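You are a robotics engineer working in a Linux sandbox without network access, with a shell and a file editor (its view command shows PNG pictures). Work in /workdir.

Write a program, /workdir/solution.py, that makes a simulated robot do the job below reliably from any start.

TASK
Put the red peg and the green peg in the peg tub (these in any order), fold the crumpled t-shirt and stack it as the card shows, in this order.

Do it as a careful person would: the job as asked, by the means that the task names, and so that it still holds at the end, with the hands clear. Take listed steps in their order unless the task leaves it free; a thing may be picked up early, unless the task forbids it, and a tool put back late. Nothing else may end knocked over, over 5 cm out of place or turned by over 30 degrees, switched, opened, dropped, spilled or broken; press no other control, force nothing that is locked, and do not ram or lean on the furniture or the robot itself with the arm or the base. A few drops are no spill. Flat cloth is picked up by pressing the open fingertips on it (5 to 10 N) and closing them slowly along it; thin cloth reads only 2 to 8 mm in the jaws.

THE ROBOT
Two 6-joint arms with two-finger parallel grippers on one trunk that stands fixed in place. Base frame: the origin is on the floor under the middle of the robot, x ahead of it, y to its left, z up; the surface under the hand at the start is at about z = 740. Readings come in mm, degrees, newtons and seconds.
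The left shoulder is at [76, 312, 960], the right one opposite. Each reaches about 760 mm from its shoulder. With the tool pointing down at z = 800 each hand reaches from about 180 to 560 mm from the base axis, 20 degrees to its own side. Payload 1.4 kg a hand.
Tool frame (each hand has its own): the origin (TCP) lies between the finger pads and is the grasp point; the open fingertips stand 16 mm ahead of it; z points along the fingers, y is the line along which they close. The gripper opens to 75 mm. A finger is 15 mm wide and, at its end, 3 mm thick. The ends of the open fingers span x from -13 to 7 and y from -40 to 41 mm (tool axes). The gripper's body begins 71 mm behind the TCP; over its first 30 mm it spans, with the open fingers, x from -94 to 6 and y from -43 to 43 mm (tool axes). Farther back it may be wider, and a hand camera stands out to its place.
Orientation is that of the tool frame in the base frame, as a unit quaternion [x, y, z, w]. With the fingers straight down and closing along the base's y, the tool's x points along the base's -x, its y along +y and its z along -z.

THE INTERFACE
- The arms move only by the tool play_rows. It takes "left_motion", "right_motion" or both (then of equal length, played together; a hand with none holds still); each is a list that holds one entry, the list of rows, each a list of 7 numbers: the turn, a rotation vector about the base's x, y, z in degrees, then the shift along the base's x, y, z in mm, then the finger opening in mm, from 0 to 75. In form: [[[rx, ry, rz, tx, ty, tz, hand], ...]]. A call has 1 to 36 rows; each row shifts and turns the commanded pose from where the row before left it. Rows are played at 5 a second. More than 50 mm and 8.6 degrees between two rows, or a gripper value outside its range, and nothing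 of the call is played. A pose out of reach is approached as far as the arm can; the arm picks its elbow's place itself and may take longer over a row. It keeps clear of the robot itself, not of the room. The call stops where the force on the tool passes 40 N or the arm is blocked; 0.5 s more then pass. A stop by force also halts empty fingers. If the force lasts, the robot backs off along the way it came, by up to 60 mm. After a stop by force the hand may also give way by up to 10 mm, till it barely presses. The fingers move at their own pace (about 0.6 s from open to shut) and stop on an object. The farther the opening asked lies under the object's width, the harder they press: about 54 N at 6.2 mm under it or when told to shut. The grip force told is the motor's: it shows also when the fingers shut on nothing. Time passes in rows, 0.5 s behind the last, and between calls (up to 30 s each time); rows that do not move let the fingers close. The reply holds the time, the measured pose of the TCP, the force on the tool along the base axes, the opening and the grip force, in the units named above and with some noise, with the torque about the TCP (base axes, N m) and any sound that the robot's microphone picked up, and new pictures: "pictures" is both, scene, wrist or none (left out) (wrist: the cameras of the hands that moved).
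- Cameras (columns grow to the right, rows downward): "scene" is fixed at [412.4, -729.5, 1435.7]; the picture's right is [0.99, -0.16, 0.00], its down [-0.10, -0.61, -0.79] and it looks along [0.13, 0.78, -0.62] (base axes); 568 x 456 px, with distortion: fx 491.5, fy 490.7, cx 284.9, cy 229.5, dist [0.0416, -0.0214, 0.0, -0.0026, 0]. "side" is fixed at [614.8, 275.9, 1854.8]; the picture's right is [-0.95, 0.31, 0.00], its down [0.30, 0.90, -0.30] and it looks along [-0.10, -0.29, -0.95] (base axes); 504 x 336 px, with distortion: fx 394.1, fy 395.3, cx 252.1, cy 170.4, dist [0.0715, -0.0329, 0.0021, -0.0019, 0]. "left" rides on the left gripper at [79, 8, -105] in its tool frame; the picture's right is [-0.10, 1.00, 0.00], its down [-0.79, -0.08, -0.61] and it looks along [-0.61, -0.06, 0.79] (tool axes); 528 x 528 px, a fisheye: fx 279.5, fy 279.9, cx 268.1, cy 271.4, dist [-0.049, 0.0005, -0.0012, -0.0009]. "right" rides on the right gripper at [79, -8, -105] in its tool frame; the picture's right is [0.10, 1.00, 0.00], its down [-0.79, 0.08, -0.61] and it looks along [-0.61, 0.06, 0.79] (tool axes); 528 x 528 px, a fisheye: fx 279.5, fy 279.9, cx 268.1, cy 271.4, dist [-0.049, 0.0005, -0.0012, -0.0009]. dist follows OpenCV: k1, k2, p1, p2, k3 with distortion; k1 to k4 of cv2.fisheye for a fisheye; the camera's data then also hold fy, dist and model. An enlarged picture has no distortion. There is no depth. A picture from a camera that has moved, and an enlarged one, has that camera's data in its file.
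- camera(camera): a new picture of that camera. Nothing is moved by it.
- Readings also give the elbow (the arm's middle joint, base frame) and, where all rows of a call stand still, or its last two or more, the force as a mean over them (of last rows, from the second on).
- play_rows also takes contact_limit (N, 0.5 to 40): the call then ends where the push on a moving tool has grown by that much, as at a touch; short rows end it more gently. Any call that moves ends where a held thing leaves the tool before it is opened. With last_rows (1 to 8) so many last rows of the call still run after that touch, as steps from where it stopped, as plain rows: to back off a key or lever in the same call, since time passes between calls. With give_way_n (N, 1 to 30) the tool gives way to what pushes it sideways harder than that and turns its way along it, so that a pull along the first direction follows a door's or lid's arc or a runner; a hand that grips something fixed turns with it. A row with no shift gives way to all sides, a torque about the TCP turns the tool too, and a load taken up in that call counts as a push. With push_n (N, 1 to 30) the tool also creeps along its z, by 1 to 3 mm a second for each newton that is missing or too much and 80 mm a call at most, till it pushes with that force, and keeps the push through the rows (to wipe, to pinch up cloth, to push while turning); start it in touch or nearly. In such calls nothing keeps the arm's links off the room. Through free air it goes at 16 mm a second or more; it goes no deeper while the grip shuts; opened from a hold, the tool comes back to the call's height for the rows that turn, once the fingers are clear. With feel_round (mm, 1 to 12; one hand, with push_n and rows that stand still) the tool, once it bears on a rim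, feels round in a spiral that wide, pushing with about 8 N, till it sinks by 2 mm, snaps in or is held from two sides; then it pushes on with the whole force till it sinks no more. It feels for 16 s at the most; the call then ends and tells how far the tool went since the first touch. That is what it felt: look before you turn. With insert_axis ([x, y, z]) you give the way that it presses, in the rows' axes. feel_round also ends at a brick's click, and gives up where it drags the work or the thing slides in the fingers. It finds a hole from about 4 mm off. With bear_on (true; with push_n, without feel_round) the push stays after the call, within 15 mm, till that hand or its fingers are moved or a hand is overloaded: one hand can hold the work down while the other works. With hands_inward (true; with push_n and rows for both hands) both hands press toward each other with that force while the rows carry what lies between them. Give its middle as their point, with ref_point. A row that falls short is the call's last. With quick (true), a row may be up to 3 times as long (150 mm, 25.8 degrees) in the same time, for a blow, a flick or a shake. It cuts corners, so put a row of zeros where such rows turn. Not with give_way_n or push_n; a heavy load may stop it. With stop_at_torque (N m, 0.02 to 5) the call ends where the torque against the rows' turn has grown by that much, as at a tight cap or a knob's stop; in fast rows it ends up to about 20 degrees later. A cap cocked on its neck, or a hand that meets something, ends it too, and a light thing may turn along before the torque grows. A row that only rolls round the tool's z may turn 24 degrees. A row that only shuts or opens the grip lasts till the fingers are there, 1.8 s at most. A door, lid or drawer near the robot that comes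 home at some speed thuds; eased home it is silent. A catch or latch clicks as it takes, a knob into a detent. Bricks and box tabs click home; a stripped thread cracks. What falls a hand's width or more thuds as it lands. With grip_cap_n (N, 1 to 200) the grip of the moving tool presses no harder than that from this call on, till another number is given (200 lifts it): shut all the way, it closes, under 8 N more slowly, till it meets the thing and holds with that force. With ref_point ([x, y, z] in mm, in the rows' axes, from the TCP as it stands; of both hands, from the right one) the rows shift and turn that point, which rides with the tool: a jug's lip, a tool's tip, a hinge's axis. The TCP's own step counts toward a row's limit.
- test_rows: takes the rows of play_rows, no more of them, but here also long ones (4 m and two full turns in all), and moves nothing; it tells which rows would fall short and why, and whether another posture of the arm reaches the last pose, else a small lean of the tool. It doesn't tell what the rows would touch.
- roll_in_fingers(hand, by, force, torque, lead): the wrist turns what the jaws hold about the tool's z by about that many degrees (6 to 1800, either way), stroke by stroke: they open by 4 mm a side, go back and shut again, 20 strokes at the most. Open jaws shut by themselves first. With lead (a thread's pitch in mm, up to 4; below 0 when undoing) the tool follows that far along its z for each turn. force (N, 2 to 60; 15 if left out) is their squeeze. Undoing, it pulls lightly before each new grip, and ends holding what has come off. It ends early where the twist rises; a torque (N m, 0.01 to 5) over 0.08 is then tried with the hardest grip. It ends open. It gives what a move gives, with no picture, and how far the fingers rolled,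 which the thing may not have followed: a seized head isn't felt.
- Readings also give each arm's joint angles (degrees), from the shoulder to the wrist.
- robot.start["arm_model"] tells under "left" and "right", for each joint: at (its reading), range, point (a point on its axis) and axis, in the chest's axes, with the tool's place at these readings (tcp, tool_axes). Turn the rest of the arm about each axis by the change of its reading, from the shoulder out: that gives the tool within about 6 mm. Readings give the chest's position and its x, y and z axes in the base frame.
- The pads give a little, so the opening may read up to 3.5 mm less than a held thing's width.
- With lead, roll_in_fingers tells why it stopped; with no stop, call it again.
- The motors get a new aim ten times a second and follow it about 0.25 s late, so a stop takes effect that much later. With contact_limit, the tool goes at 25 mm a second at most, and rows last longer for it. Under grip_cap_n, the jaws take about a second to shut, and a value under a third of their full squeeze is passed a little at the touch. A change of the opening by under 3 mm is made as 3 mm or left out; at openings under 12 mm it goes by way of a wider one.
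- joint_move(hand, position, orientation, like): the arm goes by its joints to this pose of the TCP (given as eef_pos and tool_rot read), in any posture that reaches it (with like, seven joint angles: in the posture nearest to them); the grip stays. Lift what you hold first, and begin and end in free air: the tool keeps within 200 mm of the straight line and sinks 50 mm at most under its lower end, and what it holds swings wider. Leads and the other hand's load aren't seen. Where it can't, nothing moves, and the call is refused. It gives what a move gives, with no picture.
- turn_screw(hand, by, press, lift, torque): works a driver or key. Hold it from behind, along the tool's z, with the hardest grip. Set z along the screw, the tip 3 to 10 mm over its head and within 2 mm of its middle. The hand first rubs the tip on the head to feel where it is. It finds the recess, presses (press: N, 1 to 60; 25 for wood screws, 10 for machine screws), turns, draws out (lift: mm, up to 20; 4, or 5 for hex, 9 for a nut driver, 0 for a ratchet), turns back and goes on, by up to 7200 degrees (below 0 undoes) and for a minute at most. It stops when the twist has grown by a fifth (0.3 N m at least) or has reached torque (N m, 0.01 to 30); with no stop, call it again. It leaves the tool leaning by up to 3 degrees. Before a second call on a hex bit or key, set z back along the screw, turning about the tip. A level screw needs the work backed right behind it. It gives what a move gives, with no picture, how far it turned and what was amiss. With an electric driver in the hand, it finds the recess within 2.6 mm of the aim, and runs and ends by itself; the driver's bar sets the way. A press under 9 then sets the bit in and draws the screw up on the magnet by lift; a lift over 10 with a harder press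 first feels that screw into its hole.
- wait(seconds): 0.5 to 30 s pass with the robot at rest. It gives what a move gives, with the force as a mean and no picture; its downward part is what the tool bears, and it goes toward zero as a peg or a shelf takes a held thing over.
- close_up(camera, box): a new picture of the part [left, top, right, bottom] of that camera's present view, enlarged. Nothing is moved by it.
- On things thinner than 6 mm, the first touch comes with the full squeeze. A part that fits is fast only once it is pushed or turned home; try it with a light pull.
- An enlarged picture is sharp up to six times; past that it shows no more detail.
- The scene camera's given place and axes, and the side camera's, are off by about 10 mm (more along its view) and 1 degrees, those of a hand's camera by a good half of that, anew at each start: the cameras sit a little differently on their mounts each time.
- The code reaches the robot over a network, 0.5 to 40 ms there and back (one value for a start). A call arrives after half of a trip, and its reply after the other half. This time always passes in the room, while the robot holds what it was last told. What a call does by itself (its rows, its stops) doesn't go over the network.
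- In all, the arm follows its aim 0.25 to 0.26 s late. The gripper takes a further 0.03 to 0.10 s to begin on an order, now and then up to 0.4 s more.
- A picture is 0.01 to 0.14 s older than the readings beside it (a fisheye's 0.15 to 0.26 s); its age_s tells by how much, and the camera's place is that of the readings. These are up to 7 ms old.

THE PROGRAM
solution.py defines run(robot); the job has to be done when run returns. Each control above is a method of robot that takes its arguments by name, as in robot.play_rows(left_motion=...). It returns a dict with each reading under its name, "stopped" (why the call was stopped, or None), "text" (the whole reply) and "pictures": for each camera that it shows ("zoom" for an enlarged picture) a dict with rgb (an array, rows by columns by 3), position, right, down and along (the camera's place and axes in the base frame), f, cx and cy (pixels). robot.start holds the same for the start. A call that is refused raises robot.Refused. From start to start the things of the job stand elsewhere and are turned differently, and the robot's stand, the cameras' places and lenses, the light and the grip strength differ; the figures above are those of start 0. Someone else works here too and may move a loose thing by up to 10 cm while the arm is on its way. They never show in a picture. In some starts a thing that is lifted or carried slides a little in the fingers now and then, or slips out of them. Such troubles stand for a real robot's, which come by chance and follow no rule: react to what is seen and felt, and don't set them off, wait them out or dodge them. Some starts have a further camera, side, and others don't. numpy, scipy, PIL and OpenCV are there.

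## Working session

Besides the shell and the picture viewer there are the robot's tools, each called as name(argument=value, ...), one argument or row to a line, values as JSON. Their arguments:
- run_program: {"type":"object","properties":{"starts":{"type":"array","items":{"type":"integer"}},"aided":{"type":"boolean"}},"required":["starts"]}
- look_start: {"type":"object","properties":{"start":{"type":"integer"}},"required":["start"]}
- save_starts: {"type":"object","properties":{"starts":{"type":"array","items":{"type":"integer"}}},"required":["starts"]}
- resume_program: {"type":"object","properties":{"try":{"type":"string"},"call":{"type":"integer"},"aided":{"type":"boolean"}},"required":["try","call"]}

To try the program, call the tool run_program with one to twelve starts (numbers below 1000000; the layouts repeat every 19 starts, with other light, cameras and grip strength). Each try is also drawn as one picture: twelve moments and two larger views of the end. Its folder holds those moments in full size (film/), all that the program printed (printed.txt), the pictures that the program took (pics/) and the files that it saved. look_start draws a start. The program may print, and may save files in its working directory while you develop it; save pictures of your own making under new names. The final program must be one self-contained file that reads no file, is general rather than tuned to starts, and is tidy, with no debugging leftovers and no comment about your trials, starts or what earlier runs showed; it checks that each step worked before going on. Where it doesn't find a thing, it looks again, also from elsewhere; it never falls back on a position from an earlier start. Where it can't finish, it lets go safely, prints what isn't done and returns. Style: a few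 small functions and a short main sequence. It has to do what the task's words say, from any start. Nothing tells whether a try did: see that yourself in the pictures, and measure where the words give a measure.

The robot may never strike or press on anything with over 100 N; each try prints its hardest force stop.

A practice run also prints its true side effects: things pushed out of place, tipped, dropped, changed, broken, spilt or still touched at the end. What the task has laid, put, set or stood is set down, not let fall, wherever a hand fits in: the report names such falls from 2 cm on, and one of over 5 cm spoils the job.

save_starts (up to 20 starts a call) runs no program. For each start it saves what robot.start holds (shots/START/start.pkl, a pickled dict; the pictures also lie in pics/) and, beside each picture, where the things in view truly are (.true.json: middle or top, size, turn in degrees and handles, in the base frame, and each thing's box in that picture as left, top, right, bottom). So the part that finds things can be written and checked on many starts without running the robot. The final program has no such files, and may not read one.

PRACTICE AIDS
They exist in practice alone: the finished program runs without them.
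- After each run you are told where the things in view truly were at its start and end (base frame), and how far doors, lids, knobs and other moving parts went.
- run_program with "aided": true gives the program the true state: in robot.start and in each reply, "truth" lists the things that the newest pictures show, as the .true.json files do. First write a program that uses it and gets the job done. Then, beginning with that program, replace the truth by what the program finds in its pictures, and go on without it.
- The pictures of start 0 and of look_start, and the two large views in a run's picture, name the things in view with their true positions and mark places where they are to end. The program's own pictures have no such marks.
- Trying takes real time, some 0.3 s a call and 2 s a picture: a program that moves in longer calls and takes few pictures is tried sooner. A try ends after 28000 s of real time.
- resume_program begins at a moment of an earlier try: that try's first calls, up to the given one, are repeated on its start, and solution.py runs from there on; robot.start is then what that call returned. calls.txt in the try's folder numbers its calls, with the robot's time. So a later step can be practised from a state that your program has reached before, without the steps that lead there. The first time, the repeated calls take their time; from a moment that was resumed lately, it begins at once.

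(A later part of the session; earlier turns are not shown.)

```bash
cd /workdir; cat my/spread.py
```

```text
# ---------------------------------------------------------------- spreading the shirt
import os  # dev
START = int(os.getcwd().split('start')[-1].split('_')[0]) if 'start' in os.getcwd() else -1  # dev
IN_HOLD = START not in (0, 2, 6, 11, 17)  # dev

TWIST = {'left': (-50, 33), 'right': (-100, 100)}
SIDES = {'left': 1, 'right': -1}
TRAILS = {'left': ((-420, 540), (-690, 545), (-400, 275), (-115, 22)), 'right': ((-330, 540), (-100, 545), (-135, 460), (-380, 240), (-625, 22))}
HALF_WIDTH = 92.0
LAY = ((597, 385), (592, 339), (509, 248), (399, 138), (262, 14))
TURN_IN = ((12, -4, 22), (45, -10, 36), (82, -14, 22), (100, -15, 4))


def see_shirt(rig, blocks, tag=''):
    view = rig.overview('right')
    snap(rig, tag, view, blocks)  # dev
    return Shirt(view, blocks)


def moved(waypoint, x=0.0, y=0.0, z=0.0, grip=None):
    return np.r_[waypoint[:3] + (x, y, z), waypoint[3:6], waypoint[6] if grip is None else grip]


def grasp_pose(hand, edge, inward, bite, opening, blocks):
    """The waypoint from which the fingers gather a bite of cloth from its edge, or None if it is out of reach."""
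    xy = edge + (bite - opening / 2) * inward
    turned = stance(hand, at(xy, -4), heading(inward) + 90, 0.4, blocks, leans=(0,))[1]
    return turned and pose(xy, 0, *turned, grip=opening)


def free_y(blocks, x):
    """How far to the left the table is free, up to an x."""
    return min(block.corners()[:, 1].min() for block in blocks if block.corners()[:, 0].min() < x)


def holds(rig, hand):
    return 0.7 < rig.width(hand) < 20


def pinch(rig, spots):
    """Presses the open fingertips on the cloth at these waypoints and closes them along it."""
    log('pinch', spots)  # dev
    if rig.go({hand: [moved(spot, z=36), moved(spot, z=2)] for hand, spot in spots.items()}, [220, 60]):
        low = {hand: moved(spot, z=max(rig.tip(hand)[2] - spot[2], 0) - 11) for hand, spot in spots.items()}
        steps = ((2, None), (0.8, None), (-1.6, 0), (-0.4, 0), (0.8, 0))
        if not rig.go({hand: [moved(spot, z=by, grip=grip) for by, grip in steps] for hand, spot in low.items()}, [70, 6.5, 6.5, 6.5, 6.5]):
            rig.grip(spots, 0)


def take(rig, hands, spot_for, hover=130):
    """Pinches the cloth with each hand, biting deeper where one came up empty; spot_for gives the waypoints."""
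    spots = {hand: spot_for(hand, 0) for hand in hands}
    if any(spot is None for spot in spots.values()) or not rig.dash({hand: moved(spot, z=hover) for hand, spot in spots.items()}):
        return False
    for deeper in (12, 24, None):
        pinch(rig, spots)
        empty = [hand for hand in hands if not holds(rig, hand)]
        if not empty:
            return True
        spots = {hand: deeper and spot_for(hand, deeper) for hand in empty}
        if any(spot is None for spot in spots.values()):
            break
        rig.let_go(empty, 40, rise=36)
    rig.let_go(hands, 40, rise=hover - 20)
    return False


def take_edges(rig, edges, blocks, bite, opening):
    """Pinches the cloth at edges (a place on the outline and the way into the cloth), if the hands get there."""
    def spot_for(hand, deeper):
        return grasp_pose(hand, *edges[hand], bite + deeper, min(OPEN, opening + deeper), blocks)

    spots = {hand: spot_for(hand, 0) for hand in edges}
    return (all(spot is not None for spot in spots.values()) and rig.can({hand: [moved(spot, z=130), moved(spot, z=2)] for hand, spot in spots.items()})
            and take(rig, edges, spot_for))


def carry(rig, steps, gap, left_y, speed=220):
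    """Takes both hands, abreast and a gap apart, through steps (x, height); the tools turn with the line between them."""
    turned = wrap(90 - heading(rig.aim['left'] - rig.aim['right']))
    places = {hand: [((x, y), height) for x, height in steps] for hand, y in zip(BASE, (left_y, left_y - gap))}
    return rig.go({hand: [pose(xy, height, bearing(hand, xy) + np.clip(rig.aim[hand][3] + turned - bearing(hand, xy), *TWIST[hand])) for xy, height in places[hand]]
                   for hand in BASE}, speed)


def stretch(rig, height, left_y):
    """Lifts the shirt by both hands to a height and draws them apart till it is taut; gives the gap between them, or None."""
    gap = length(rig.aim['left'][:2] - rig.aim['right'][:2]) - 20
    rig.go({hand: moved(rig.aim[hand], z=70) for hand in BASE})
    while carry(rig, [(420, height)], gap, left_y):
        lag = gap - (rig.tip('left') - rig.tip('right'))[1]
        log('stretch', round(gap), round(lag), np.round(rig.last['left_force']), np.round(rig.last['right_force']))  # dev
        if lag > 9 or gap > 480:
            return gap - 2.5 * max(lag - 6, 0)
        gap += 25


def spread_out(rig, ends, blocks):
    """Hangs the shirt from two places and lays it down toward the robot; tells whether the hands got hold of it."""
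    if not take_edges(rig, ends, blocks, 36, 46):
        return False
    gap = stretch(rig, 440, -160)
    laid = gap and carry(rig, ((595, 440), (570, 360), (410, 180), (258, 20)), gap, -160)
    rig.let_go(BASE, 44, None if laid else 60)
    return True


def string_out(rig, shirt, tips, side, blocks):
    """Hangs the shirt from the first of the tips in reach and trails it over the table, so that this tip ends up at one side and the corner farthest from it at the other."""
    if any(take_edges(rig, {'right': shirt.edge(tip)}, blocks, 42, 60) for tip in tips[:4]):
        path = [pose((340, y), height, bearing('right', (340, y))) for y, height in TRAILS[side]]
        laid = rig.go({'right': [moved(rig.aim['right'], z=140), *path]})
        rig.let_go(['right'], 50, None if laid else 60)


def turn_over(rig, shirt, flat, hem, blocks):
    """Hangs the shirt from a hem corner and the shoulder of the same side, so that this side falls in, and lays it down the other way up; tells whether the hands got hold of it."""
    shoulder = flat.place((HALF_WIDTH + 18, shirt.sides(flat, [HALF_WIDTH + 18], 0)[0, 1]))
    if not take_edges(rig, {'left': hem, 'right': (shoulder, -flat.axes[1])}, blocks, 26, 36):
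        return False
    left_y = min(-110, free_y(blocks, 480) - 60)
    gap = stretch(rig, 400, left_y)
    log('turn', hem, shoulder, gap and round(gap), IN_HOLD)  # dev
    laid = gap and carry(rig, LAY, gap - 12, left_y, 200) and (not IN_HOLD or rig.go({'left': [moved(rig.aim['left'], *step) for step in TURN_IN]}, 140))
    rig.let_go(BASE, 32, None if laid else 60)
    return True


def ready_to_fold(shirt, flat):
    """Whether the shirt lies smooth and face down, with its near shoulder turned in at the right place."""
    near, far = shirt.sides(flat, range(300, 400, 20))[:, 0], shirt.sides(flat, range(30, 220, 30))[:, 1]
    log('near', shirt.sides(flat, range(20, 420, 40)).T.astype(int).tolist(), shirt.sides(flat, range(-90, 150, 20), 0).T.astype(int).tolist())  # dev
    return not shirt.shows_print and np.all(abs(near + HALF_WIDTH) < 28) and np.all(abs(far - 160) < 16)


def lay_face_down(rig, blocks):
    """Spreads the shirt by its ends till it lies face down with its near side in; gives it and where it lies, or None."""
    trailing = None
    for count in range(LIMIT[0]):
        LIMIT[0] -= 1  # dev
        shirt = see_shirt(rig, blocks, 'look')
        shape, misfit, flat = shirt.recognise()
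        ends = {hand: shirt.edge(shirt.tips(way(90 * side))[0]) for hand, side in SIDES.items()}
        if shape == 'flat' and ready_to_fold(shirt, flat):
            return shirt, flat
        if (turn_over(rig, shirt, flat, ends['left'], blocks) if shape == 'diagonal' else
                trailing and length(ends['left'][0] - ends['right'][0]) > 420 and spread_out(rig, ends, blocks)):
            trailing = None
            continue
        tips, side = shirt.tips(way(90 * SIDES[trailing] if trailing else -50 - 7 * (count % 3))), 'right'
        if shape in ('flat', 'yokeless', 'mirrored'):
            hem = 1 if shirt.shows_print and shape != 'mirrored' else -1
            tips, side = [shirt.hem_corner(flat, hem), *tips], 'left'
        elif not trailing and shirt.area < 60000:
            tips, side = shirt.tips(way(-90)), 'left'
        string_out(rig, shirt, tips, side, blocks)
        trailing = other(side)
```

```bash
cd /workdir; cat my/fold.py my/dev.py my/m2.py my/x2.py my/x0.py my/mk.sh my/mkx.sh
```

```text
# ---------------------------------------------------------------- folding

AT_HEM = {'left': (-115, 12, 0), 'right': (-68, -6, 0)}
HEM_UP = {'left': (-120, 18, 10), 'right': (-68, -6, 0)}
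AT_FOLD = {'left': (48, 8, -6), 'right': (110, 24, 0)}
RAISED = {'left': (35, 0, -16), 'right': (105, 35, 0)}
TURNING = {'left': (-10, 10, -12), 'right': (92, 28, -6)}
ABREAST = {'left': (-50, 16, 0), 'right': (55, 33, -10)}
BACKWARD = {'left': (-58, 8, -24), 'right': (55, 2, 28)}
OVER_THE_FOLD = ((0, 0.96), (0.7, 0.55), (1, 0.12))


def flip(rig, hand, edge, end, blocks):
    """Turns a flap over, so that a place on its edge comes to lie at end."""
    if take_edges(rig, {hand: (edge, unit(end - edge))}, blocks, 22, 30):
        spot, radius = rig.aim[hand], length(end - edge) / 2
        rig.go({hand: [pose(spot[:2] + share * (end - spot[:2]), max(18, height * radius), spot[3], (1 - share) * spot[4])
                       for share, height in ((0.12, 0.42), (0.5, 0.85), (0.85, 0.55), (1, 0))]}, 150)
        rig.let_go([hand], 30)


def fold_sides(rig, shirt, flat, blocks):
    """Turns the far side in by its sleeve, and then the hem's corners that haven't followed; gives the strip."""
    near, reach = np.median(shirt.sides(flat, range(300, 400, 20))[:, 0]), shirt.sides(flat, [325])[0, 1]
    folds = {'left': near, 'right': np.clip(near + 2 * HALF_WIDTH, 80, 104)}
    log('far', folds, round(reach))  # dev
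    flip(rig, 'right', flat.place((reach, 325)), flat.place((2 * folds['right'] + 10 - reach, 340)), blocks)
    shirt = see_shirt(rig, blocks, 'strip')
    for hand in ('right', 'left'):
        side = -SIDES[hand]
        u, v = flat.own(shirt.hem_corner(flat, side))
        log('strip', shirt.sides(flat, range(20, 420, 40)).T.astype(int).tolist(), hand, round(u), round(v))  # dev
        if side * (u - folds[hand]) > 14:
            rig.dash({other(hand): PARK[other(hand)]})
            flip(rig, hand, flat.place((u, v + 15)), flat.place((2 * folds[hand] - 10 * side - u, 10)), blocks)
            shirt = see_shirt(rig, blocks, 'strip')
    log('strip', shirt.sides(flat, range(20, 420, 40)).T.astype(int).tolist())  # dev
    return shirt


def take_corners(rig, shirt, back, turns, opening):
    """Takes the two corners of the folded shirt's end that points along a heading, the near one with the left hand."""
    def spot_for(hand, deeper):
        outward = way(back + 45 * SIDES[hand])
        return pose(shirt.places[(shirt.places @ outward).argmax()] - ((opening + deeper) / 2 - 8) * outward, 0, *turns[hand], grip=min(OPEN, opening + deeper))

    rig.dash({'left': moved(spot_for('left', 0), -10, 100, 130), 'right': moved(spot_for('right', 0), 40, 0, 150)})
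    return take(rig, BASE, spot_for, 80)


def fold_in_half(rig, strip, flat, blocks):
    """Lifts the hem, draws the strip along by it till its collar is in reach of both hands, looks where that is and lays the hem on the shoulders."""
    if not take_corners(rig, strip, flat.facing + 180, AT_HEM, 36):
        return False
    held = {hand: flat.own(rig.tip(hand)[:2]) for hand in BASE}
    outline, middle = flat.own(hull(strip.places)), np.mean(list(held.values()), 0)
    drawn = np.array([415, min(62, free_y(blocks, 490) + 97)]) - flat.place(middle)
    laid = rig.go({hand: [pose(flat.place(uv) + share * drawn, height, *HEM_UP[hand]) for share, height in ((0.1, 50), (1, 170))] for hand, uv in held.items()}, 140)
    if laid:
        view = rig.look('right')
        snap(rig, 'drawn', view, blocks)  # dev
        beyond = WORK.points()[..., 1] < rig.tip('right')[1] - 210
        misfit, now = Shirt(view, blocks).fit(outline, flat.x + np.r_[drawn - 65 * flat.axes[1], 0], beyond)
        shift = strip.sides(flat, range(300, 400, 20)).mean() - middle[0]
        crease = (outline[:, 1].max() - 36) / 2
        log('half', held, drawn, flat.x, now.x, '%.3f' % misfit, round(shift), round(crease))  # dev
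        laid = rig.go({hand: [pose(now.place((u + shift, crease + along * (crease - v))), height * crease, *HEM_UP[hand]) for along, height in OVER_THE_FOLD]
                       for hand, (u, v) in held.items()}, 140)
    rig.let_go(BASE, 34, None if laid else 60, 55)
    rig.dash({'left': PARK['left']})
    return laid


def swing(rig, steps, speed):
    """Takes both hands, as far apart as they are, through steps (middle, height, heading from the right hand to the left, the tools' turns)."""
    gap = length(rig.tip('left') - rig.tip('right'))
    return rig.go({hand: [pose(np.maximum(middle + side * gap / 2 * way(across), (185, -np.inf)), height, *turns[hand]) for middle, height, across, turns in steps]
                   for hand, side in SIDES.items()}, speed)


def stack(rig, pile, blocks):
    """Hangs the folded shirt by the corners of its fold, turns it and lays it on the pile, face up and collar first."""
    shirt = see_shirt(rig, blocks, 'packet')
    log('packet', cv2.minAreaRect(np.float32(shirt.places)))  # dev
    if not take_corners(rig, shirt, 90, AT_FOLD, 52):
        return False
    start, across = (rig.aim['left'][:2] + rig.aim['right'][:2]) / 2, pile.facing + 90
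    over = lambda ahead: pile.centre + ahead * pile.axes[0]
    log('stack', start, pile.centre, pile.facing)  # dev
    steps = [(start - (0, 10), 80, 180, AT_FOLD), (start - (0, 20), 260, 180, RAISED), ((start + over(140)) / 2, 290, 135, TURNING), (over(140), 285, across, ABREAST)]
    lay = [(over(20), 185, across, ABREAST), (over(-80), 90, across, BACKWARD), (over(-102), 60, across, BACKWARD)]
    laid = swing(rig, steps + lay, [180] * 4 + [130] * 3)
    rig.let_go(BASE, 34, None if laid else 80)
    return laid


# ---------------------------------------------------------------- dev helpers
import os, pickle, time
np.set_printoptions(suppress=True, linewidth=200, precision=1)
T0 = time.time()
START = int(os.getcwd().split('start')[-1].split('_')[0]) if 'start' in os.getcwd() else -1
CALLS = [0]


def log(*a):
    with open('log.txt', 'a') as f:
        print(*a, file=f)


def report(rig, rows, first):
    r = rig.last
    odd = [l for l in r['text'].split('\n') if not l.startswith(('time_s', 'left_', 'right_', 'chest', 'left joints allow', 'right joints allow'))]
    log('  [%.1f|%.0f]' % (r['time_s'], time.time() - T0), *['%s %s e%s F%s w%.1f f%.0f' % (h[0], np.round(rig.tip(h)).astype(int), np.round(-rig.step(h, *rig.read(h))[[3, 4, 5, 0, 1, 2]] * -1).astype(int) if first + 36 >= len(rows[h]) else '-', np.round(r[h + '_force']).astype(int), rig.width(h), r[h + '_finger_force']) for h in rows], *odd)


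def thing(r, name):
    return [t for t in r.get('truth', []) if t['name'] == name and 'centre' in t]


SEQ = [0]


def keep(tag, rig, **data):
    """Saves a state with the truth."""
    SEQ[0] += 1
    t = thing(rig.last, 'yellow t-shirt')
    if t:
        t = t[0]
        log('##', SEQ[0], tag, 't=%.1f' % rig.last['time_s'], 'open', t['lies_open'], 'top', t['top_z'], np.array(t['own_corners'] + [t['neck']]).astype(int).tolist())
    else:
        log('##', SEQ[0], tag, 't=%.1f' % rig.last['time_s'])
    state = {k: v for k, v in vars(rig).items() if k not in ('robot', 'last', 'table', 'hidden')}
    data = {k: (vars(v) if isinstance(v, View) else v) for k, v in data.items()}
    pickle.dump(dict(tag=tag, truth=t, time=rig.last['time_s'], state=state, **data), open('k%02d_%s.pkl' % (SEQ[0], tag), 'wb'))
    if not os.path.exists('rig.pkl'):
        pickle.dump((rig.table, rig.hidden), open('rig.pkl', 'wb'))


def restore(robot, path):
    rig = Rig(robot)
    d = pickle.load(open(path, 'rb'))
    vars(rig).update(d['state'])
    rig.table, rig.hidden = pickle.load(open(os.path.dirname(path) + '/rig.pkl', 'rb'))
    return rig, d


def snap(rig, tag, view, blocks, **data):
    rig.last['truth'] = rig.robot.camera(camera='scene').get('truth', []) if AIDED[0] else []
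    keep(tag, rig, view=view, blocks=[vars(b) for b in blocks], **data)


AIDED = [True]

LIMIT = [13]


def main(robot):
    rig = Rig(robot)
    rig.draw_in()
    views = rig.survey()
    pile = find_pile(views)
    tub, left = stow_pegs(rig, views, [pile])
    blocks = [pile, tub]
    done = 0
    while found := lay_face_down(rig, blocks):
        if strip := fold_sides(rig, *found, blocks):
            done = 1 + (fold_in_half(rig, strip, found[1], blocks) and 1 + stack(rig, pile, blocks))
            break
    rig.dash(PARK)
    snap(rig, 'end', rig.overview('left'), blocks)
    rig.dash(PARK)
    rig.dash({'right': pose((pile.centre[0] + 20, min(pile.centre[1] - 230, 0)), 300, 95, 0, 0, OPEN)})
    snap(rig, 'end', rig.look('right'), blocks)
    rig.dash(PARK)
    log(rig.last.get('truth'))
    print(left, done)


def run(robot):
    try:
        main(robot)
    except Exception:
        import traceback
        log(traceback.format_exc())
        print('CRASH')

MID = {'left': (-32, 14, -6), 'right': (70, 30, -8)}


def main(robot):
    rig, d = restore(robot, '/workdir/runs/038_start3/k03_held.pkl')
    blocks = [Block(b['centre'], b['facing'], b['size']) for b in d['blocks']]
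    pile = blocks[0]
    start, across = (rig.aim['left'][:2] + rig.aim['right'][:2]) / 2, pile.facing + 90
    over = lambda a, l=0: pile.centre + (a, l) @ pile.axes
    log(pile.centre, pile.facing)
    groups = [[(start + (0, 5), 80, 180, AT_FOLD), (start + (-10, 50), 145, 180, RAISED), (over(25, -70), 155, 172, RAISED)],
              [(over(65, 5), 160, across + 55, TURNING)], [(over(140, 20), 170, across + 20, MID)], [(over(215), 180, across, ABREAST)],
              [(over(120), 200, across, ABREAST)], [(over(-10), 180, across, ABREAST)], [(over(-65), 115, across, BACKWARD), (over(-88), 60, across, BACKWARD)]]
    for i, steps in enumerate(groups):
        swing(rig, steps, 180)
        peek(rig, 'g%d' % i)
    rig.let_go(BASE, 34)
    end_views(rig, blocks)


def load_look(path):
    d = pickle.load(open(path, 'rb'))
    view = View.__new__(View)
    vars(view).update(d['view'])
    blocks = [Block(b['centre'], b['facing'], b['size']) for b in d['blocks']]
    return Shirt(view, blocks), blocks


def peek(rig, tag):
    r = rig.robot.camera(camera='scene')
    t = thing(r, 'yellow t-shirt')
    from PIL import Image
    SEQ[0] += 1
    Image.fromarray(r['pictures']['scene']['rgb']).save('p%02d_%s.png' % (SEQ[0], tag))
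    if t:
        t = t[0]
        c = np.array(t['own_corners'] + [t['neck']])
        log('##', tag, 't=%.1f' % rig.last['time_s'], 'top', t['top_z'], c.astype(int).tolist(), 'H-H %d S-S %d' % (length(c[0] - c[1]), length(c[2] - c[3])))


def end_views(rig, blocks):
    pile = blocks[0]
    rig.dash(PARK)
    peek(rig, 'end')
    rig.dash({'left': pose((pile.centre[0] + 75, pile.centre[1] + 10), 300, 0, -15, 0, OPEN)})
    snap(rig, 'end', rig.look('left'), blocks)
    log(thing(rig.last, 'yellow t-shirt'))


def run(robot):
    try:
        main(robot)
    except Exception:
        import traceback
        log(traceback.format_exc())
        print('CRASH')
#!/bin/bash
cd /workdir/my; ./build.sh my/kin.py my/see.py my/rig.py my/things.py my/pegs.py my/shirt.py my/spread.py my/fold.py my/dev.py my/$1.py; python3 -m pyflakes ../solution.py 2>/dev/null
#!/bin/bash
cd /workdir/my; ./build.sh my/kin.py my/see.py my/rig.py my/things.py my/pegs.py my/shirt.py my/spread.py my/fold.py my/dev.py my/x0.py my/$1.py; python3 -m pyflakes ../solution.py 2>/dev/null; date
```

```bash
cd /workdir; cat my/lg.sh; cat my/show.py; cat /tmp/e2.py; ls runs | tail -30
```

```text
#!/bin/bash
grep -v -e '^pegs' -e '^locate' -e '^calib' /workdir/runs/$1/log.txt | sed -e "s/np.float64//g; s/array//g" | tr '\n' '~' | sed -e "s/'size'[^}]*}//g; s/\([0-9]\.[0-9]\)[0-9]*/\1/g; s/'centre': //g; s/'facing': //g" | tr '~' '\n' | cut -c1-${2:-230}
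import sys,glob,pickle
exec(''.join(open(f'/workdir/my/{n}.py').read() for n in ('kin','see')))
sys.path.insert(0,'/workdir/my'); import cam
def view_of(d):
    v=View.__new__(View); vars(v).update(d); return v
def draw(f,G,key='view',mask=True):
    d=pickle.load(open(f,'rb')); v=view_of(d[key]); im=v.above(G,float(__import__('os').environ.get('H',3)))[0]
    im=np.ascontiguousarray(im[::-1,::-1]); px=lambda q:tuple(np.int32(np.array(G.shape)-1-G.cells(q))[::-1].tolist())
    if d.get('truth'):
        t=d['truth']
        for n,q in zip(('H1','H2','S1','S2','N'),t['own_corners']+[t['neck']]):
            cv2.circle(im,px(q),2,(255,0,255),-1); cv2.putText(im,n,px(q),0,.4,(0,0,255),1)
    for line in d.get('lines',[]):
        cv2.polylines(im,[np.array([px(q) for q in line])],False,(0,255,255),1)
    for q in d.get('marks',[]): cv2.drawMarker(im,px(q),(255,255,255),0,8)
    return im
if __name__=='__main__':
    cell=float(sys.argv[1]); cols=int(sys.argv[2]); import os; G=Grid(*eval(os.environ.get("G","(140,-700),(700,160)")),cell)
    fs=[f for p in sys.argv[3:] for f in sorted(glob.glob(p))]
    fs=[f for f in fs if 'view' in pickle.load(open(f,'rb'))]
    cam.sheet([draw(f,G) for f in fs],cols,'/workdir/my/a.png',[f.split('start')[1].split('/')[0]+' '+f.split('/')[-1][1:-4] for f in fs])
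class Fake(Shirt):
    def __init__(s,poly,blocks=None):
        s.mask=WORK.fill(poly); s.evidence=np.where(s.mask,1,-1); s.places=WORK.xy(np.argwhere(s.mask)); s.area=len(s.places)*4; s.shows_print=False
Shirt=Fake; Rig.look=lambda s,h: POLY[0]; POLY=[None]
for x,fa,hw in ((345,-97,85),(335,-90,80),(350,-103,85)):
    log('case',x,fa,hw)
    blocks=[Block((336,64),0,PILE),Block((606,-23),0,TUB)]
    flat=Flat(np.r_[x,-325,fa]); o=np.array([(hw,0),(94,210),(94,418),(53,438),(-53,438),(-94,418),(-94,210),(-hw,0)])
    POLY[0]=flat.place(np.array([(130,0),(94,210),(94,418),(53,438),(-53,438),(-94,418),(-94,210),(-135,0)]))
    fold_sides(rig,Fake(flat.place(np.array([(158,0),(164,256),(235,340),(53,438),(-53,438),(-94,418),(-94,210),(-135,0)]))),flat,blocks)
    f2=Flat(np.r_[370,-85,-95])
    POLY[0]=f2.place(o); fold_in_half(rig,Fake(flat.place(o)),flat,blocks)
    POLY[0]=f2.place(np.array([(94,210),(94,418),(53,438),(-53,438),(-94,418),(-94,210)]))
    stack(rig,Block((283,70),-8,PILE),blocks); rig.dash(PARK)
035_start18
035_start2
035_start5
035_start7
036_start0
036_start1
036_start11
036_start12
036_start15
036_start17
036_start2
036_start3
036_start4
036_start6
036_start7
036_start8
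037_start0
037_start1
037_start11
037_start12
037_start15
037_start17
037_start2
037_start3
037_start4
037_start6
037_start7
037_start8
038_start3
039_start3
```

```bash
cd /workdir; grep -n -v '^locate\|^can\|^calib' runs/037_start6/log.txt | cut -c1-220 | grep -n -A14 '^[0-9]*:turn' | head -120
```

```text
254:311:turn (array([ 256., -134.]), array([ 0.4, -0.9])) [ 478.2 -459.9] 391 False
255-312:  [390.1|3277] l [ 264 -111  753] e[ 2 -3 -1 -1  0  1] F[ 5 -9 -4] w2.0 f57 r [ 263 -490  751] e[ 1  0 -3  0  0  0] F[ 1 -1  1] w1.7 f57
256-313:  [391.8|3286] l [ 264 -105  862] e[ 2  3 -2  0  0  0] F[-5  8 -1] w31.9 f0 r [ 261 -488  859] e[ 0  1 -5  0  0  0] F[ 1  1 -3] w31.6 f0
257-314:  [393.5|3288] l [239 300 964] e[ 5  4  4  0 -1 -1] F[ 5 -1  3] w75.0 f0 r [ 301 -216 1087] e[ 1 -1 -3  0  0  0] F[ 0 -2 -4] w75.0 f0
258-317:## 13 look t=394.5 open 0.8 top 769.0 [[271, -95, 745], [558, -150, 742], [563, -482, 745], [369, -422, 765], [353, -523, 746]]
259-318:fit flat [ 381.2 -333.7 -100.5] 0.029 False 125264.0
260-319:near [[-159, -156, -147, -137, -130, -122, -115, -109, -104, -103], [152, 159, 160, 163, 164, 164, 202, 216, 218, 174]] [[0, 0, 0, 0, 0, 0, 0, 0, 0, 0, 1, 2], [406, 414, 423, 414, 411, 411, 416, 426, 414, 408, 403, 3
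261-320:far {'left': np.float64(-104.89665079315989), 'right': np.float64(80.0)} 223
262-322:  [396.4|3293] r [ 569 -487  859] e[ -4  -6 -11   0   1   0] F[ 2 -1  1] w30.2 f0
263-323:pinch {'right': array([ 573.4, -481.5,  740. ,   90.5,   -5. ,    0. ,   30. ])}
264-324:  [398.2|3298] r [ 576 -486  748] e[ 2 -4  5  0 -1  0] F[-12   2   3] w30.2 f0
265-325:  [399.9|3307] r [ 577 -487  747] e[ 3 -5  9 -1 -1  0] F[4 0 2] w1.7 f57
266-326:  [403.2|3330] r [ 309 -451  759] e[ 2 -3  1  0 -1  0] F[2 0 2] w1.7 f57
267-327:  [405.0|3339] r [ 306 -448  868] e[-1  0  0  0  0  0] F[-1 -1 -3] w29.7 f0
268-328:  [406.3|3343] l [234 300 960] e[1 4 0 0 0 0] F[1 0 1] w75.0 f0 r [ 299 -214 1091] e[-1  1  1  0  0  0] F[ 0 -2 -4] w75.0 f0
```

```bash
cd /workdir; my/lg.sh 037_start6 250 | grep -v '^can' | sed -n 20,260p | grep -n -i 'turn\|stretch\|fit\|stop\|left the\|##\|pinch' | cut -c1-240
```

```text
25:## 1 look t=94.5 open 0.1 top 821.0 [[327, -327, 741], [270, -227, 742], [266, -233, 742], [396, -300, 741], [406, -227, 745]]
26:fit None None 0.1 False 29848.0
28:pinch {'right': ([ 377.2, -372.3,  740. ,    7.2,    0. ,    0. ,   60. ])}
35:## 2 look t=115.1 open 0.3 top 806.0 [[298, -179, 742], [306, -299, 742], [302, -468, 743], [394, -331, 784], [333, -412, 788]]
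36:fit None None 0.1 False 46740.0
38:pinch {'right': ([ 305.5, -480.7,  740. ,  -36.3,    0. ,    0. ,   60. ])}
45:## 3 look t=136.7 open 0.3 top 782.0 [[350, -138, 749], [335, -343, 741], [322, -632, 746], [367, -237, 756], [397, -432, 767]]
46:fit None None 0.1 False 57832.0
48:pinch {'left': ([ 348.7, -152.7,  740. , -167.5,    0. ,    0. ,   46. ]), 'right': ([ 325.6, -638.3,  740. ,  -31.9,    0. ,    0. ,   46. ])}
53:stretch 466 1 [-0.  0. -1.] [ 4. -4.  5.]
55:stretch 491 4 [-2.  2. -3.] [ 5. -5.  6.]
59:## 4 look t=158.3 open 0.7 top 767.0 [[280, -144, 748], [436, -379, 741], [250, -647, 751], [578, -304, 753], [482, -545, 742]]
60:fit diagonal [ 329.  -403.2  -42.2] 0.0 True 106856.0
62:pinch {'left': ([ 282.9, -151.5,  740. ,   16.3,    0. ,    0. ,   36. ]), 'right': ([ 542.6, -448.1,  740. ,   52.9,    0. ,    0. ,   36. ])}
66:pinch {'left': ([ 285. , -157.1,  740. ,   16.2,    0. ,    0. ,   48. ])}
70:pinch {'left': ([ 287.1, -162.7,  740. ,   16.1,    0. ,    0. ,   60. ])}
75:pinch {'right': ([ 442.2, -588.9,  740. ,   32.9,    0. ,    0. ,   60. ])}
82:## 5 look t=194.3 open 0.4 top 785.0 [[377, -199, 757], [269, -230, 752], [350, -500, 741], [358, -394, 741], [372, -595, 742]]
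83:fit None None 0.1 True 65324.0
85:pinch {'left': ([ 378.5, -214.8,  740. ,   -8.3,   40. ,    0. ,   46. ]), 'right': ([ 352. , -629.6,  740. ,   11.5,    0. ,    0. ,   46. ])}
90:stretch 396 3 [-4.  3. -4.] [-3.  1. -6.]
92:stretch 421 8 [-1.  0. -2.] [2. 0. 2.]
94:stretch 446 8 [ 0. -1. -0.] [-3.  3. -4.]
96:stretch 471 9 [-2.  0. -3.] [-5.  7. -7.]
98:stretch 496 15 [-0. -2. -2.] [-3.  4. -2.]
102:## 6 look t=216.5 open 0.5 top 772.0 [[259, -143, 752], [432, -288, 746], [371, -583, 742], [448, -398, 747], [295, -585, 763]]
103:fit None None 0.1 True 79956.0
105:pinch {'right': ([ 390.5, -605.4,  740. ,   27.3,    0. ,    0. ,   60. ])}
112:## 7 look t=237.2 open 0.4 top 773.0 [[333, -143, 750], [314, -315, 761], [361, -613, 741], [359, -261, 756], [235, -456, 742]]
113:fit None None 0.1 False 69532.0
115:pinch {'left': ([ 328.7, -156.9,  740. , -169.5,    0. ,    0. ,   46. ]), 'right': ([ 369.2, -639.9,  740. ,   22.3,    0. ,    0. ,   46. ])}
120:stretch 465 3 [-6.  7. -7.] [-1.  0. -5.]
122:stretch 490 8 [-1. -0. -2.] [-1.  1. -0.]
126:## 8 look t=257.8 open 0.5 top 778.0 [[280, -150, 747], [475, -400, 750], [272, -663, 742], [528, -332, 741], [435, -568, 742]]
127:fit diagonal [ 287.9 -411.7  -46.5] 0.0 False 88196.0
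129:pinch {'left': ([ 275.8, -161.8,  740. ,    5. ,    0. ,    0. ,   36. ]), 'right': ([ 494.9, -469.9,  740. ,   38.7,    0. ,    0. ,   36. ])}
133:pinch {'left': ([ 277.1, -167.6,  740. ,   14.9,    0. ,    0. ,   48. ])}
137:pinch {'left': ([ 278.5, -173.5,  740. ,   24.8,    0. ,    0. ,   60. ])}
142:pinch {'right': ([ 395. , -610.2,  740. ,   27.2,    0. ,    0. ,   60. ])}
149:## 9 look t=294.2 open 0.4 top 792.0 [[364, -205, 742], [395, -245, 749], [333, -450, 774], [331, -431, 741], [387, -612, 742]]
150:fit None None 0.1 True 64140.0
152:pinch {'left': ([ 358.6, -221.8,  740. ,  -30.2,   30. ,    0. ,   46. ]), 'right': ([ 344.5, -649.1,  740. ,   -0.8,    0. ,    0. ,   46. ])}
156:pinch {'left': ([ 356.2, -227.3,  740. ,  -30.7,   30. ,    0. ,   58. ])}
161:stretch 402 -3 [ 3. -4.  4.] [-4.  4. -7.]
163:stretch 427 1 [ 2. -3.  1.] [-2.  2. -4.]
165:stretch 452 2 [ 2. -2.  2.] [-5.  6. -8.]
167:stretch 477 5 [ 2. -3.  2.] [1. 0. 2.]
169:stretch 502 13 [ 2. -2.  2.] [2. 2. 3.]
173:## 10 look t=321.0 open 0.5 top 770.0 [[264, -150, 742], [448, -286, 742], [378, -599, 741], [455, -394, 756], [299, -602, 746]]
174:fit None None 0.1 True 86236.0
176:pinch {'right': ([ 392.3, -603. ,  740. , -122.4,    0. ,    0. ,   60. ])}
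183:## 11 look t=345.4 open 0.4 top 778.0 [[373, -176, 742], [277, -318, 747], [361, -610, 765], [376, -255, 741], [373, -489, 742]]
184:fit None None 0.1 True 65156.0
186:pinch {'left': ([ 373.4, -188.6,  740. ,   -7.3,   30. ,    0. ,   46. ]), 'right': ([ 356.2, -649.1,  740. ,    0.3,    0. ,    0. ,   46. ])}
190:pinch {'right': ([ 355.3, -643.2,  740. ,    0.7,    0. ,    0. ,   58. ])}
195:stretch 435 4 [-6.  4. -6.] [ 3. -4.  5.]
197:stretch 460 7 [-0. -1. -1.] [ 2. -1.  2.]
199:stretch 485 7 [-0. -1. -0.] [-5.  6. -7.]
203:## 12 look t=369.5 open 0.5 top 773.0 [[271, -137, 742], [379, -349, 742], [243, -604, 766], [523, -331, 749], [412, -560, 743]]
204:fit diagonal [ 268.3 -400.   -46.2] 0.0 True 89252.0
206:pinch {'left': ([ 259.3, -141.3,  740. ,   24.3,    0. ,    0. ,   36. ]), 'right': ([ 472.7, -454.1,  740. ,   39.5,    0. ,    0. ,   36. ])}
210:pinch {'left': ([ 261.7, -146.8,  740. ,   24.3,    0. ,    0. ,   48. ])}
215:stretch 353 2 [ 6. -8.  6.] [ 6. -2.  6.]
217:stretch 378 5 [ 2. -3.  2.] [-4.  3. -7.]
219:stretch 403 11 [ 2. -3.  1.] [-2.  4. -4.]
220:turn (([ 256., -134.]), ([ 0.4, -0.9])) [ 478.2 -459.9] 391 False
224:## 13 look t=394.5 open 0.8 top 769.0 [[271, -95, 745], [558, -150, 742], [563, -482, 745], [369, -422, 765], [353, -523, 746]]
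225:fit flat [ 381.2 -333.7 -100.5] 0.0 False 125264.0
229:pinch {'right': ([ 573.4, -481.5,  740. ,   90.5,   -5. ,    0. ,   30. ])}
235:## 14 strip t=407.3 open 0.5 top 776.0 [[272, -95, 745], [491, -138, 758], [317, -432, 759], [371, -423, 751], [354, -528, 742]]
239:pinch {'right': ([ 508.6, -154.6,  740. ,   68. ,    0. ,    0. ,   30. ])}
```

```bash
cd /workdir; my/lg.sh 037_start6 250 | grep -v '^can' | sed -n 20,260p | sed -n '59,76p;126,142p;203,223p' | cut -c1-220; echo; for s in 0 1 2 3 4 6 7 8 11 12 15 17; do echo "$s: pinches $(grep -c '^pinch' runs/037_start$s/log.txt)  looks $(grep -c 'look t' runs/037_start$s/log.txt)"; done
```

```text
## 4 look t=158.3 open 0.7 top 767.0 [[280, -144, 748], [436, -379, 741], [250, -647, 751], [578, -304, 753], [482, -545, 742]]
fit diagonal [ 329.  -403.2  -42.2] 0.0 True 106856.0
  [160.6|1537] l [ 282 -154  874] e[-1 -4  4 -1 -1  0] F[-4  5 -1] w36.1 f0 r [ 545 -453  870] e[ 3 -4  0  0  0  0] F[ 8 -1 -1] w35.8 f0
pinch {'left': ([ 282.9, -151.5,  740. ,   16.3,    0. ,    0. ,   36. ]), 'right': ([ 542.6, -448.1,  740. ,   52.9,    0. ,    0. ,   36. ])}
  [162.3|1551] l [ 283 -154  753] e[ 0 -4 11 -1  0  0] F[ 2 -2  4] w36.1 f0 r [ 544 -450  746] e[ 1 -2  4  0  0  0] F[2 0 1] w35.8 f0
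  [164.0|1584] l [ 283 -158  754] e[ 0 -8 11 -2  0  0] F[0 0 0] w0.0 f39 r [ 543 -450  745] e[ 0 -1  9  0  0  0] F[ 4 -1  2] w1.7 f57
  [165.4|1616] l [ 280 -147  771] e[-3  3 -8  0  1  0] F[ 1 -1 -1] w40.0 f0
pinch {'left': ([ 285. , -157.1,  740. ,   16.2,    0. ,    0. ,   48. ])}
  [166.7|1642] l [ 285 -157  753] e[ 0 -2 11  0  0  0] F[-1  1  4] w47.9 f0
  [168.4|1681] l [ 287 -164  754] e[ 2 -8 11 -2  0  0] F[-2  2  2] w0.0 f44
  [169.8|1710] l [ 281 -152  770] e[-4  3 -9  1  1  0] F[ 0  0 -2] w40.0 f0
pinch {'left': ([ 287.1, -162.7,  740. ,   16.1,    0. ,    0. ,   60. ])}
  [171.1|1740] l [ 289 -166  755] e[ 1 -5 13 -1  0  0] F[ 5 -6  5] w59.9 f0
  [172.8|1778] l [ 291 -169  755] e[ 4 -8 10 -2  0  0] F[ 2 -4  3] w0.0 f41
  [174.6|1805] l [ 286 -160  855] e[-1  1  0  0  0  0] F[ 5 -7  1] w40.0 f0 r [ 541 -447  844] e[-2  1 -2  0  0  0] F[-4  2 -2] w39.8 f0
  [175.5|1807] r [ 437 -598  863] e[-6 -9 -7  0  0 -1] F[ 9 -8  1] w59.9 f0
pinch {'right': ([ 442.2, -588.9,  740. ,   32.9,    0. ,    0. ,   60. ])}
  [177.2|1816] r [ 443 -591  746] e[ 1 -2  4  0  0  0] F[ 8 -6  0] w59.9 f0
## 8 look t=257.8 open 0.5 top 778.0 [[280, -150, 747], [475, -400, 750], [272, -663, 742], [528, -332, 741], [435, -568, 742]]
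fit diagonal [ 287.9 -411.7  -46.5] 0.0 False 88196.0
  [260.0|2598] l [ 279 -163  879] e[ 3 -3  9 -1 -1  0] F[-5  9 -2] w35.8 f0 r [ 492 -471  868] e[-3 -1 -2  0  0  0] F[ 1 -1  0] w35.8 f0
pinch {'left': ([ 275.8, -161.8,  740. ,    5. ,    0. ,    0. ,   36. ]), 'right': ([ 494.9, -469.9,  740. ,   38.7,    0. ,    0. ,   36. ])}
  [261.8|2605] l [ 278 -163  753] e[ 2 -3 12 -1  0  0] F[ 2 -4  1] w35.8 f0 r [ 496 -471  746] e[ 1 -1  4  0  0  0] F[ 1 -1  2] w35.8 f0
  [263.5|2619] l [ 277 -168  753] e[ 1 -8 10 -2  0  0] F[0 0 1] w0.0 f38 r [ 495 -471  745] e[ 0 -1  9  0  0  0] F[-3  1  2] w1.7 f58
  [264.9|2630] l [ 274 -158  773] e[-2  2 -7  1  1  0] F[ 2 -3 -2] w40.0 f0
pinch {'left': ([ 277.1, -167.6,  740. ,   14.9,    0. ,    0. ,   48. ])}
  [266.4|2642] l [ 278 -169  754] e[ 0 -3 12 -1  0  0] F[ 1 -1  5] w47.9 f0
  [268.3|2658] l [ 278 -173  755] e[ 1 -7 11 -1  0  0] F[ 4 -5  1] w0.0 f43
  [269.6|2668] l [ 277 -165  777] e[-1  1 -3  0  1  0] F[-3  3 -2] w40.0 f0
pinch {'left': ([ 278.5, -173.5,  740. ,   24.8,    0. ,    0. ,   60. ])}
  [271.2|2694] l [ 280 -174  756] e[ 2 -2 14 -1  0  0] F[-3  4  4] w59.4 f0
  [272.9|2709] l [ 281 -178  756] e[ 2 -6 10 -2  0  0] F[-1  2  3] w0.0 f43
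  [274.6|2719] l [ 280 -173  850] e[ 1 -1 -6  0  0  0] F[  6 -10   0] w40.0 f0 r [ 495 -473  843] e[ 0 -3 -3  0  0  0] F[ 2 -1 -2] w39.8 f0
  [275.6|2720] r [ 387 -620  870] e[-8 -9  0  0  0 -1] F[-9  5 -2] w60.2 f0
pinch {'right': ([ 395. , -610.2,  740. ,   27.2,    0. ,    0. ,   60. ])}
## 12 look t=369.5 open 0.5 top 773.0 [[271, -137, 742], [379, -349, 742], [243, -604, 766], [523, -331, 749], [412, -560, 743]]
fit diagonal [ 268.3 -400.   -46.2] 0.0 True 89252.0
  [371.4|3182] l [ 264 -141  865] e[ 4 -1 -5  0  0  0] F[-4  8 -3] w36.4 f0 r [ 477 -451  861] e[ 4  3 -9  0  0  0] F[1 1 0] w36.4 f0
pinch {'left': ([ 259.3, -141.3,  740. ,   24.3,    0. ,    0. ,   36. ]), 'right': ([ 472.7, -454.1,  740. ,   39.5,    0. ,    0. ,   36. ])}
  [373.1|3186] l [ 261 -141  752] e[ 1 -2 10  0  0  0] F[-1  2  6] w36.1 f0 r [ 476 -456  745] e[ 3 -1  3  0  0  0] F[-1  1  2] w36.4 f0
  [374.8|3195] l [ 265 -149  753] e[ 6 -9 11 -2 -1  0] F[-1  0  2] w0.0 f43 r [ 474 -455  744] e[1 0 9 0 0 0] F[1 0 3] w1.7 f57
  [376.2|3202] l [ 259 -134  772] e[-1  5 -6  1  1  0] F[ 1 -2 -2] w40.0 f0
pinch {'left': ([ 261.7, -146.8,  740. ,   24.3,    0. ,    0. ,   48. ])}
  [377.5|3209] l [ 263 -146  754] e[ 1 -1 12  0  0  0] F[-4  6  4] w47.9 f0
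  [379.2|3222] l [ 265 -154  755] e[ 3 -8 12 -2  0  0] F[ 4 -5  1] w2.2 f57
  [380.1|3230] l [ 262 -146  809] e[ 0 -1 -4  0  0  0] F[-1  2 -1] w2.2 f57 r [ 469 -454  801] e[-4  0 -4  0  1  0] F[ 5 -2 -2] w1.7 f57
  [383.6|3249] l [ 418 -110 1132] e[-2 -1 -7  1  1  0] F[ 6 -8  6] w2.0 f57 r [ 423 -460 1135] e[ 3  2 -5  0  1  1] F[ 6 -2  6] w1.7 f57
stretch 353 2 [ 6. -8.  6.] [ 6. -2.  6.]
  [384.3|3252] l [ 418 -110 1131] e[-2 -1 -7  1  1  0] F[ 2 -3  2] w2.0 f57 r [ 421 -483 1137] e[ 1  5 -3  1  0  0] F[-4  3 -7] w1.7 f57
stretch 378 5 [ 2. -3.  2.] [-4.  3. -7.]
  [385.1|3255] l [ 418 -111 1132] e[-2 -2 -6  0  1  0] F[ 2 -3  1] w2.0 f57 r [ 421 -503 1136] e[ 1  9 -4  1  1  1] F[-2  4 -4] w1.7 f58
stretch 403 11 [ 2. -3.  1.] [-2.  4. -4.]
turn (([ 256., -134.]), ([ 0.4, -0.9])) [ 478.2 -459.9] 391 False
  [390.1|3277] l [ 264 -111  753] e[ 2 -3 -1 -1  0  1] F[ 5 -9 -4] w2.0 f57 r [ 263 -490  751] e[ 1  0 -3  0  0  0] F[ 1 -1  1] w1.7 f57
  [391.8|3286] l [ 264 -105  862] e[ 2  3 -2  0  0  0] F[-5  8 -1] w31.9 f0 r [ 261 -488  859] e[ 0  1 -5  0  0  0] F[ 1  1 -3] w31.6 f0
  [393.5|3288] l [239 300 964] e[ 5  4  4  0 -1 -1] F[ 5 -1  3] w75.0 f0 r [ 301 -216 1087] e[ 1 -1 -3  0  0  0] F[ 0 -2 -4] w75.0 f0

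0: pinches 12  looks 5
1: pinches 10  looks 5
2: pinches 10  looks 5
3: pinches 9  looks 5
4: pinches 14  looks 7
6: pinches 28  looks 13
7: pinches 18  looks 12
8: pinches 11  looks 5
11: pinches 10  looks 5
12: pinches 9  looks 5
15: pinches 10  looks 7
17: pinches 9  looks 5
```

```bash
cd /workdir; ls runs/037_start8 | tr '\n' ' '; cat > /tmp/last.py <<'E'
import sys,glob
run=sys.argv[1]; tags=sys.argv[2].split(','); out=[]
for s in sys.argv[3].split(','):
    for t in tags:
        f=sorted(glob.glob(f'/workdir/runs/{run}_start{s}/k*_{t}.pkl'))
        if f: out.append(f[-1])
print(' '.join(out))
E
cp /tmp/last.py my/last.py; H=8 G="(190,-620),(640,60)" python3 my/show.py 1.7 4 $(python3 my/last.py 037 look,strip 1,3,8,11,12,17)
```

```text
calls.txt film film.png k01_look.pkl k02_look.pkl k03_look.pkl k04_look.pkl k05_look.pkl k06_strip.pkl k07_strip.pkl k08_drawn.pkl k09_packet.pkl k10_end.pkl k11_end.pkl log.txt pics printed.txt rig.pkl solution.py 
```

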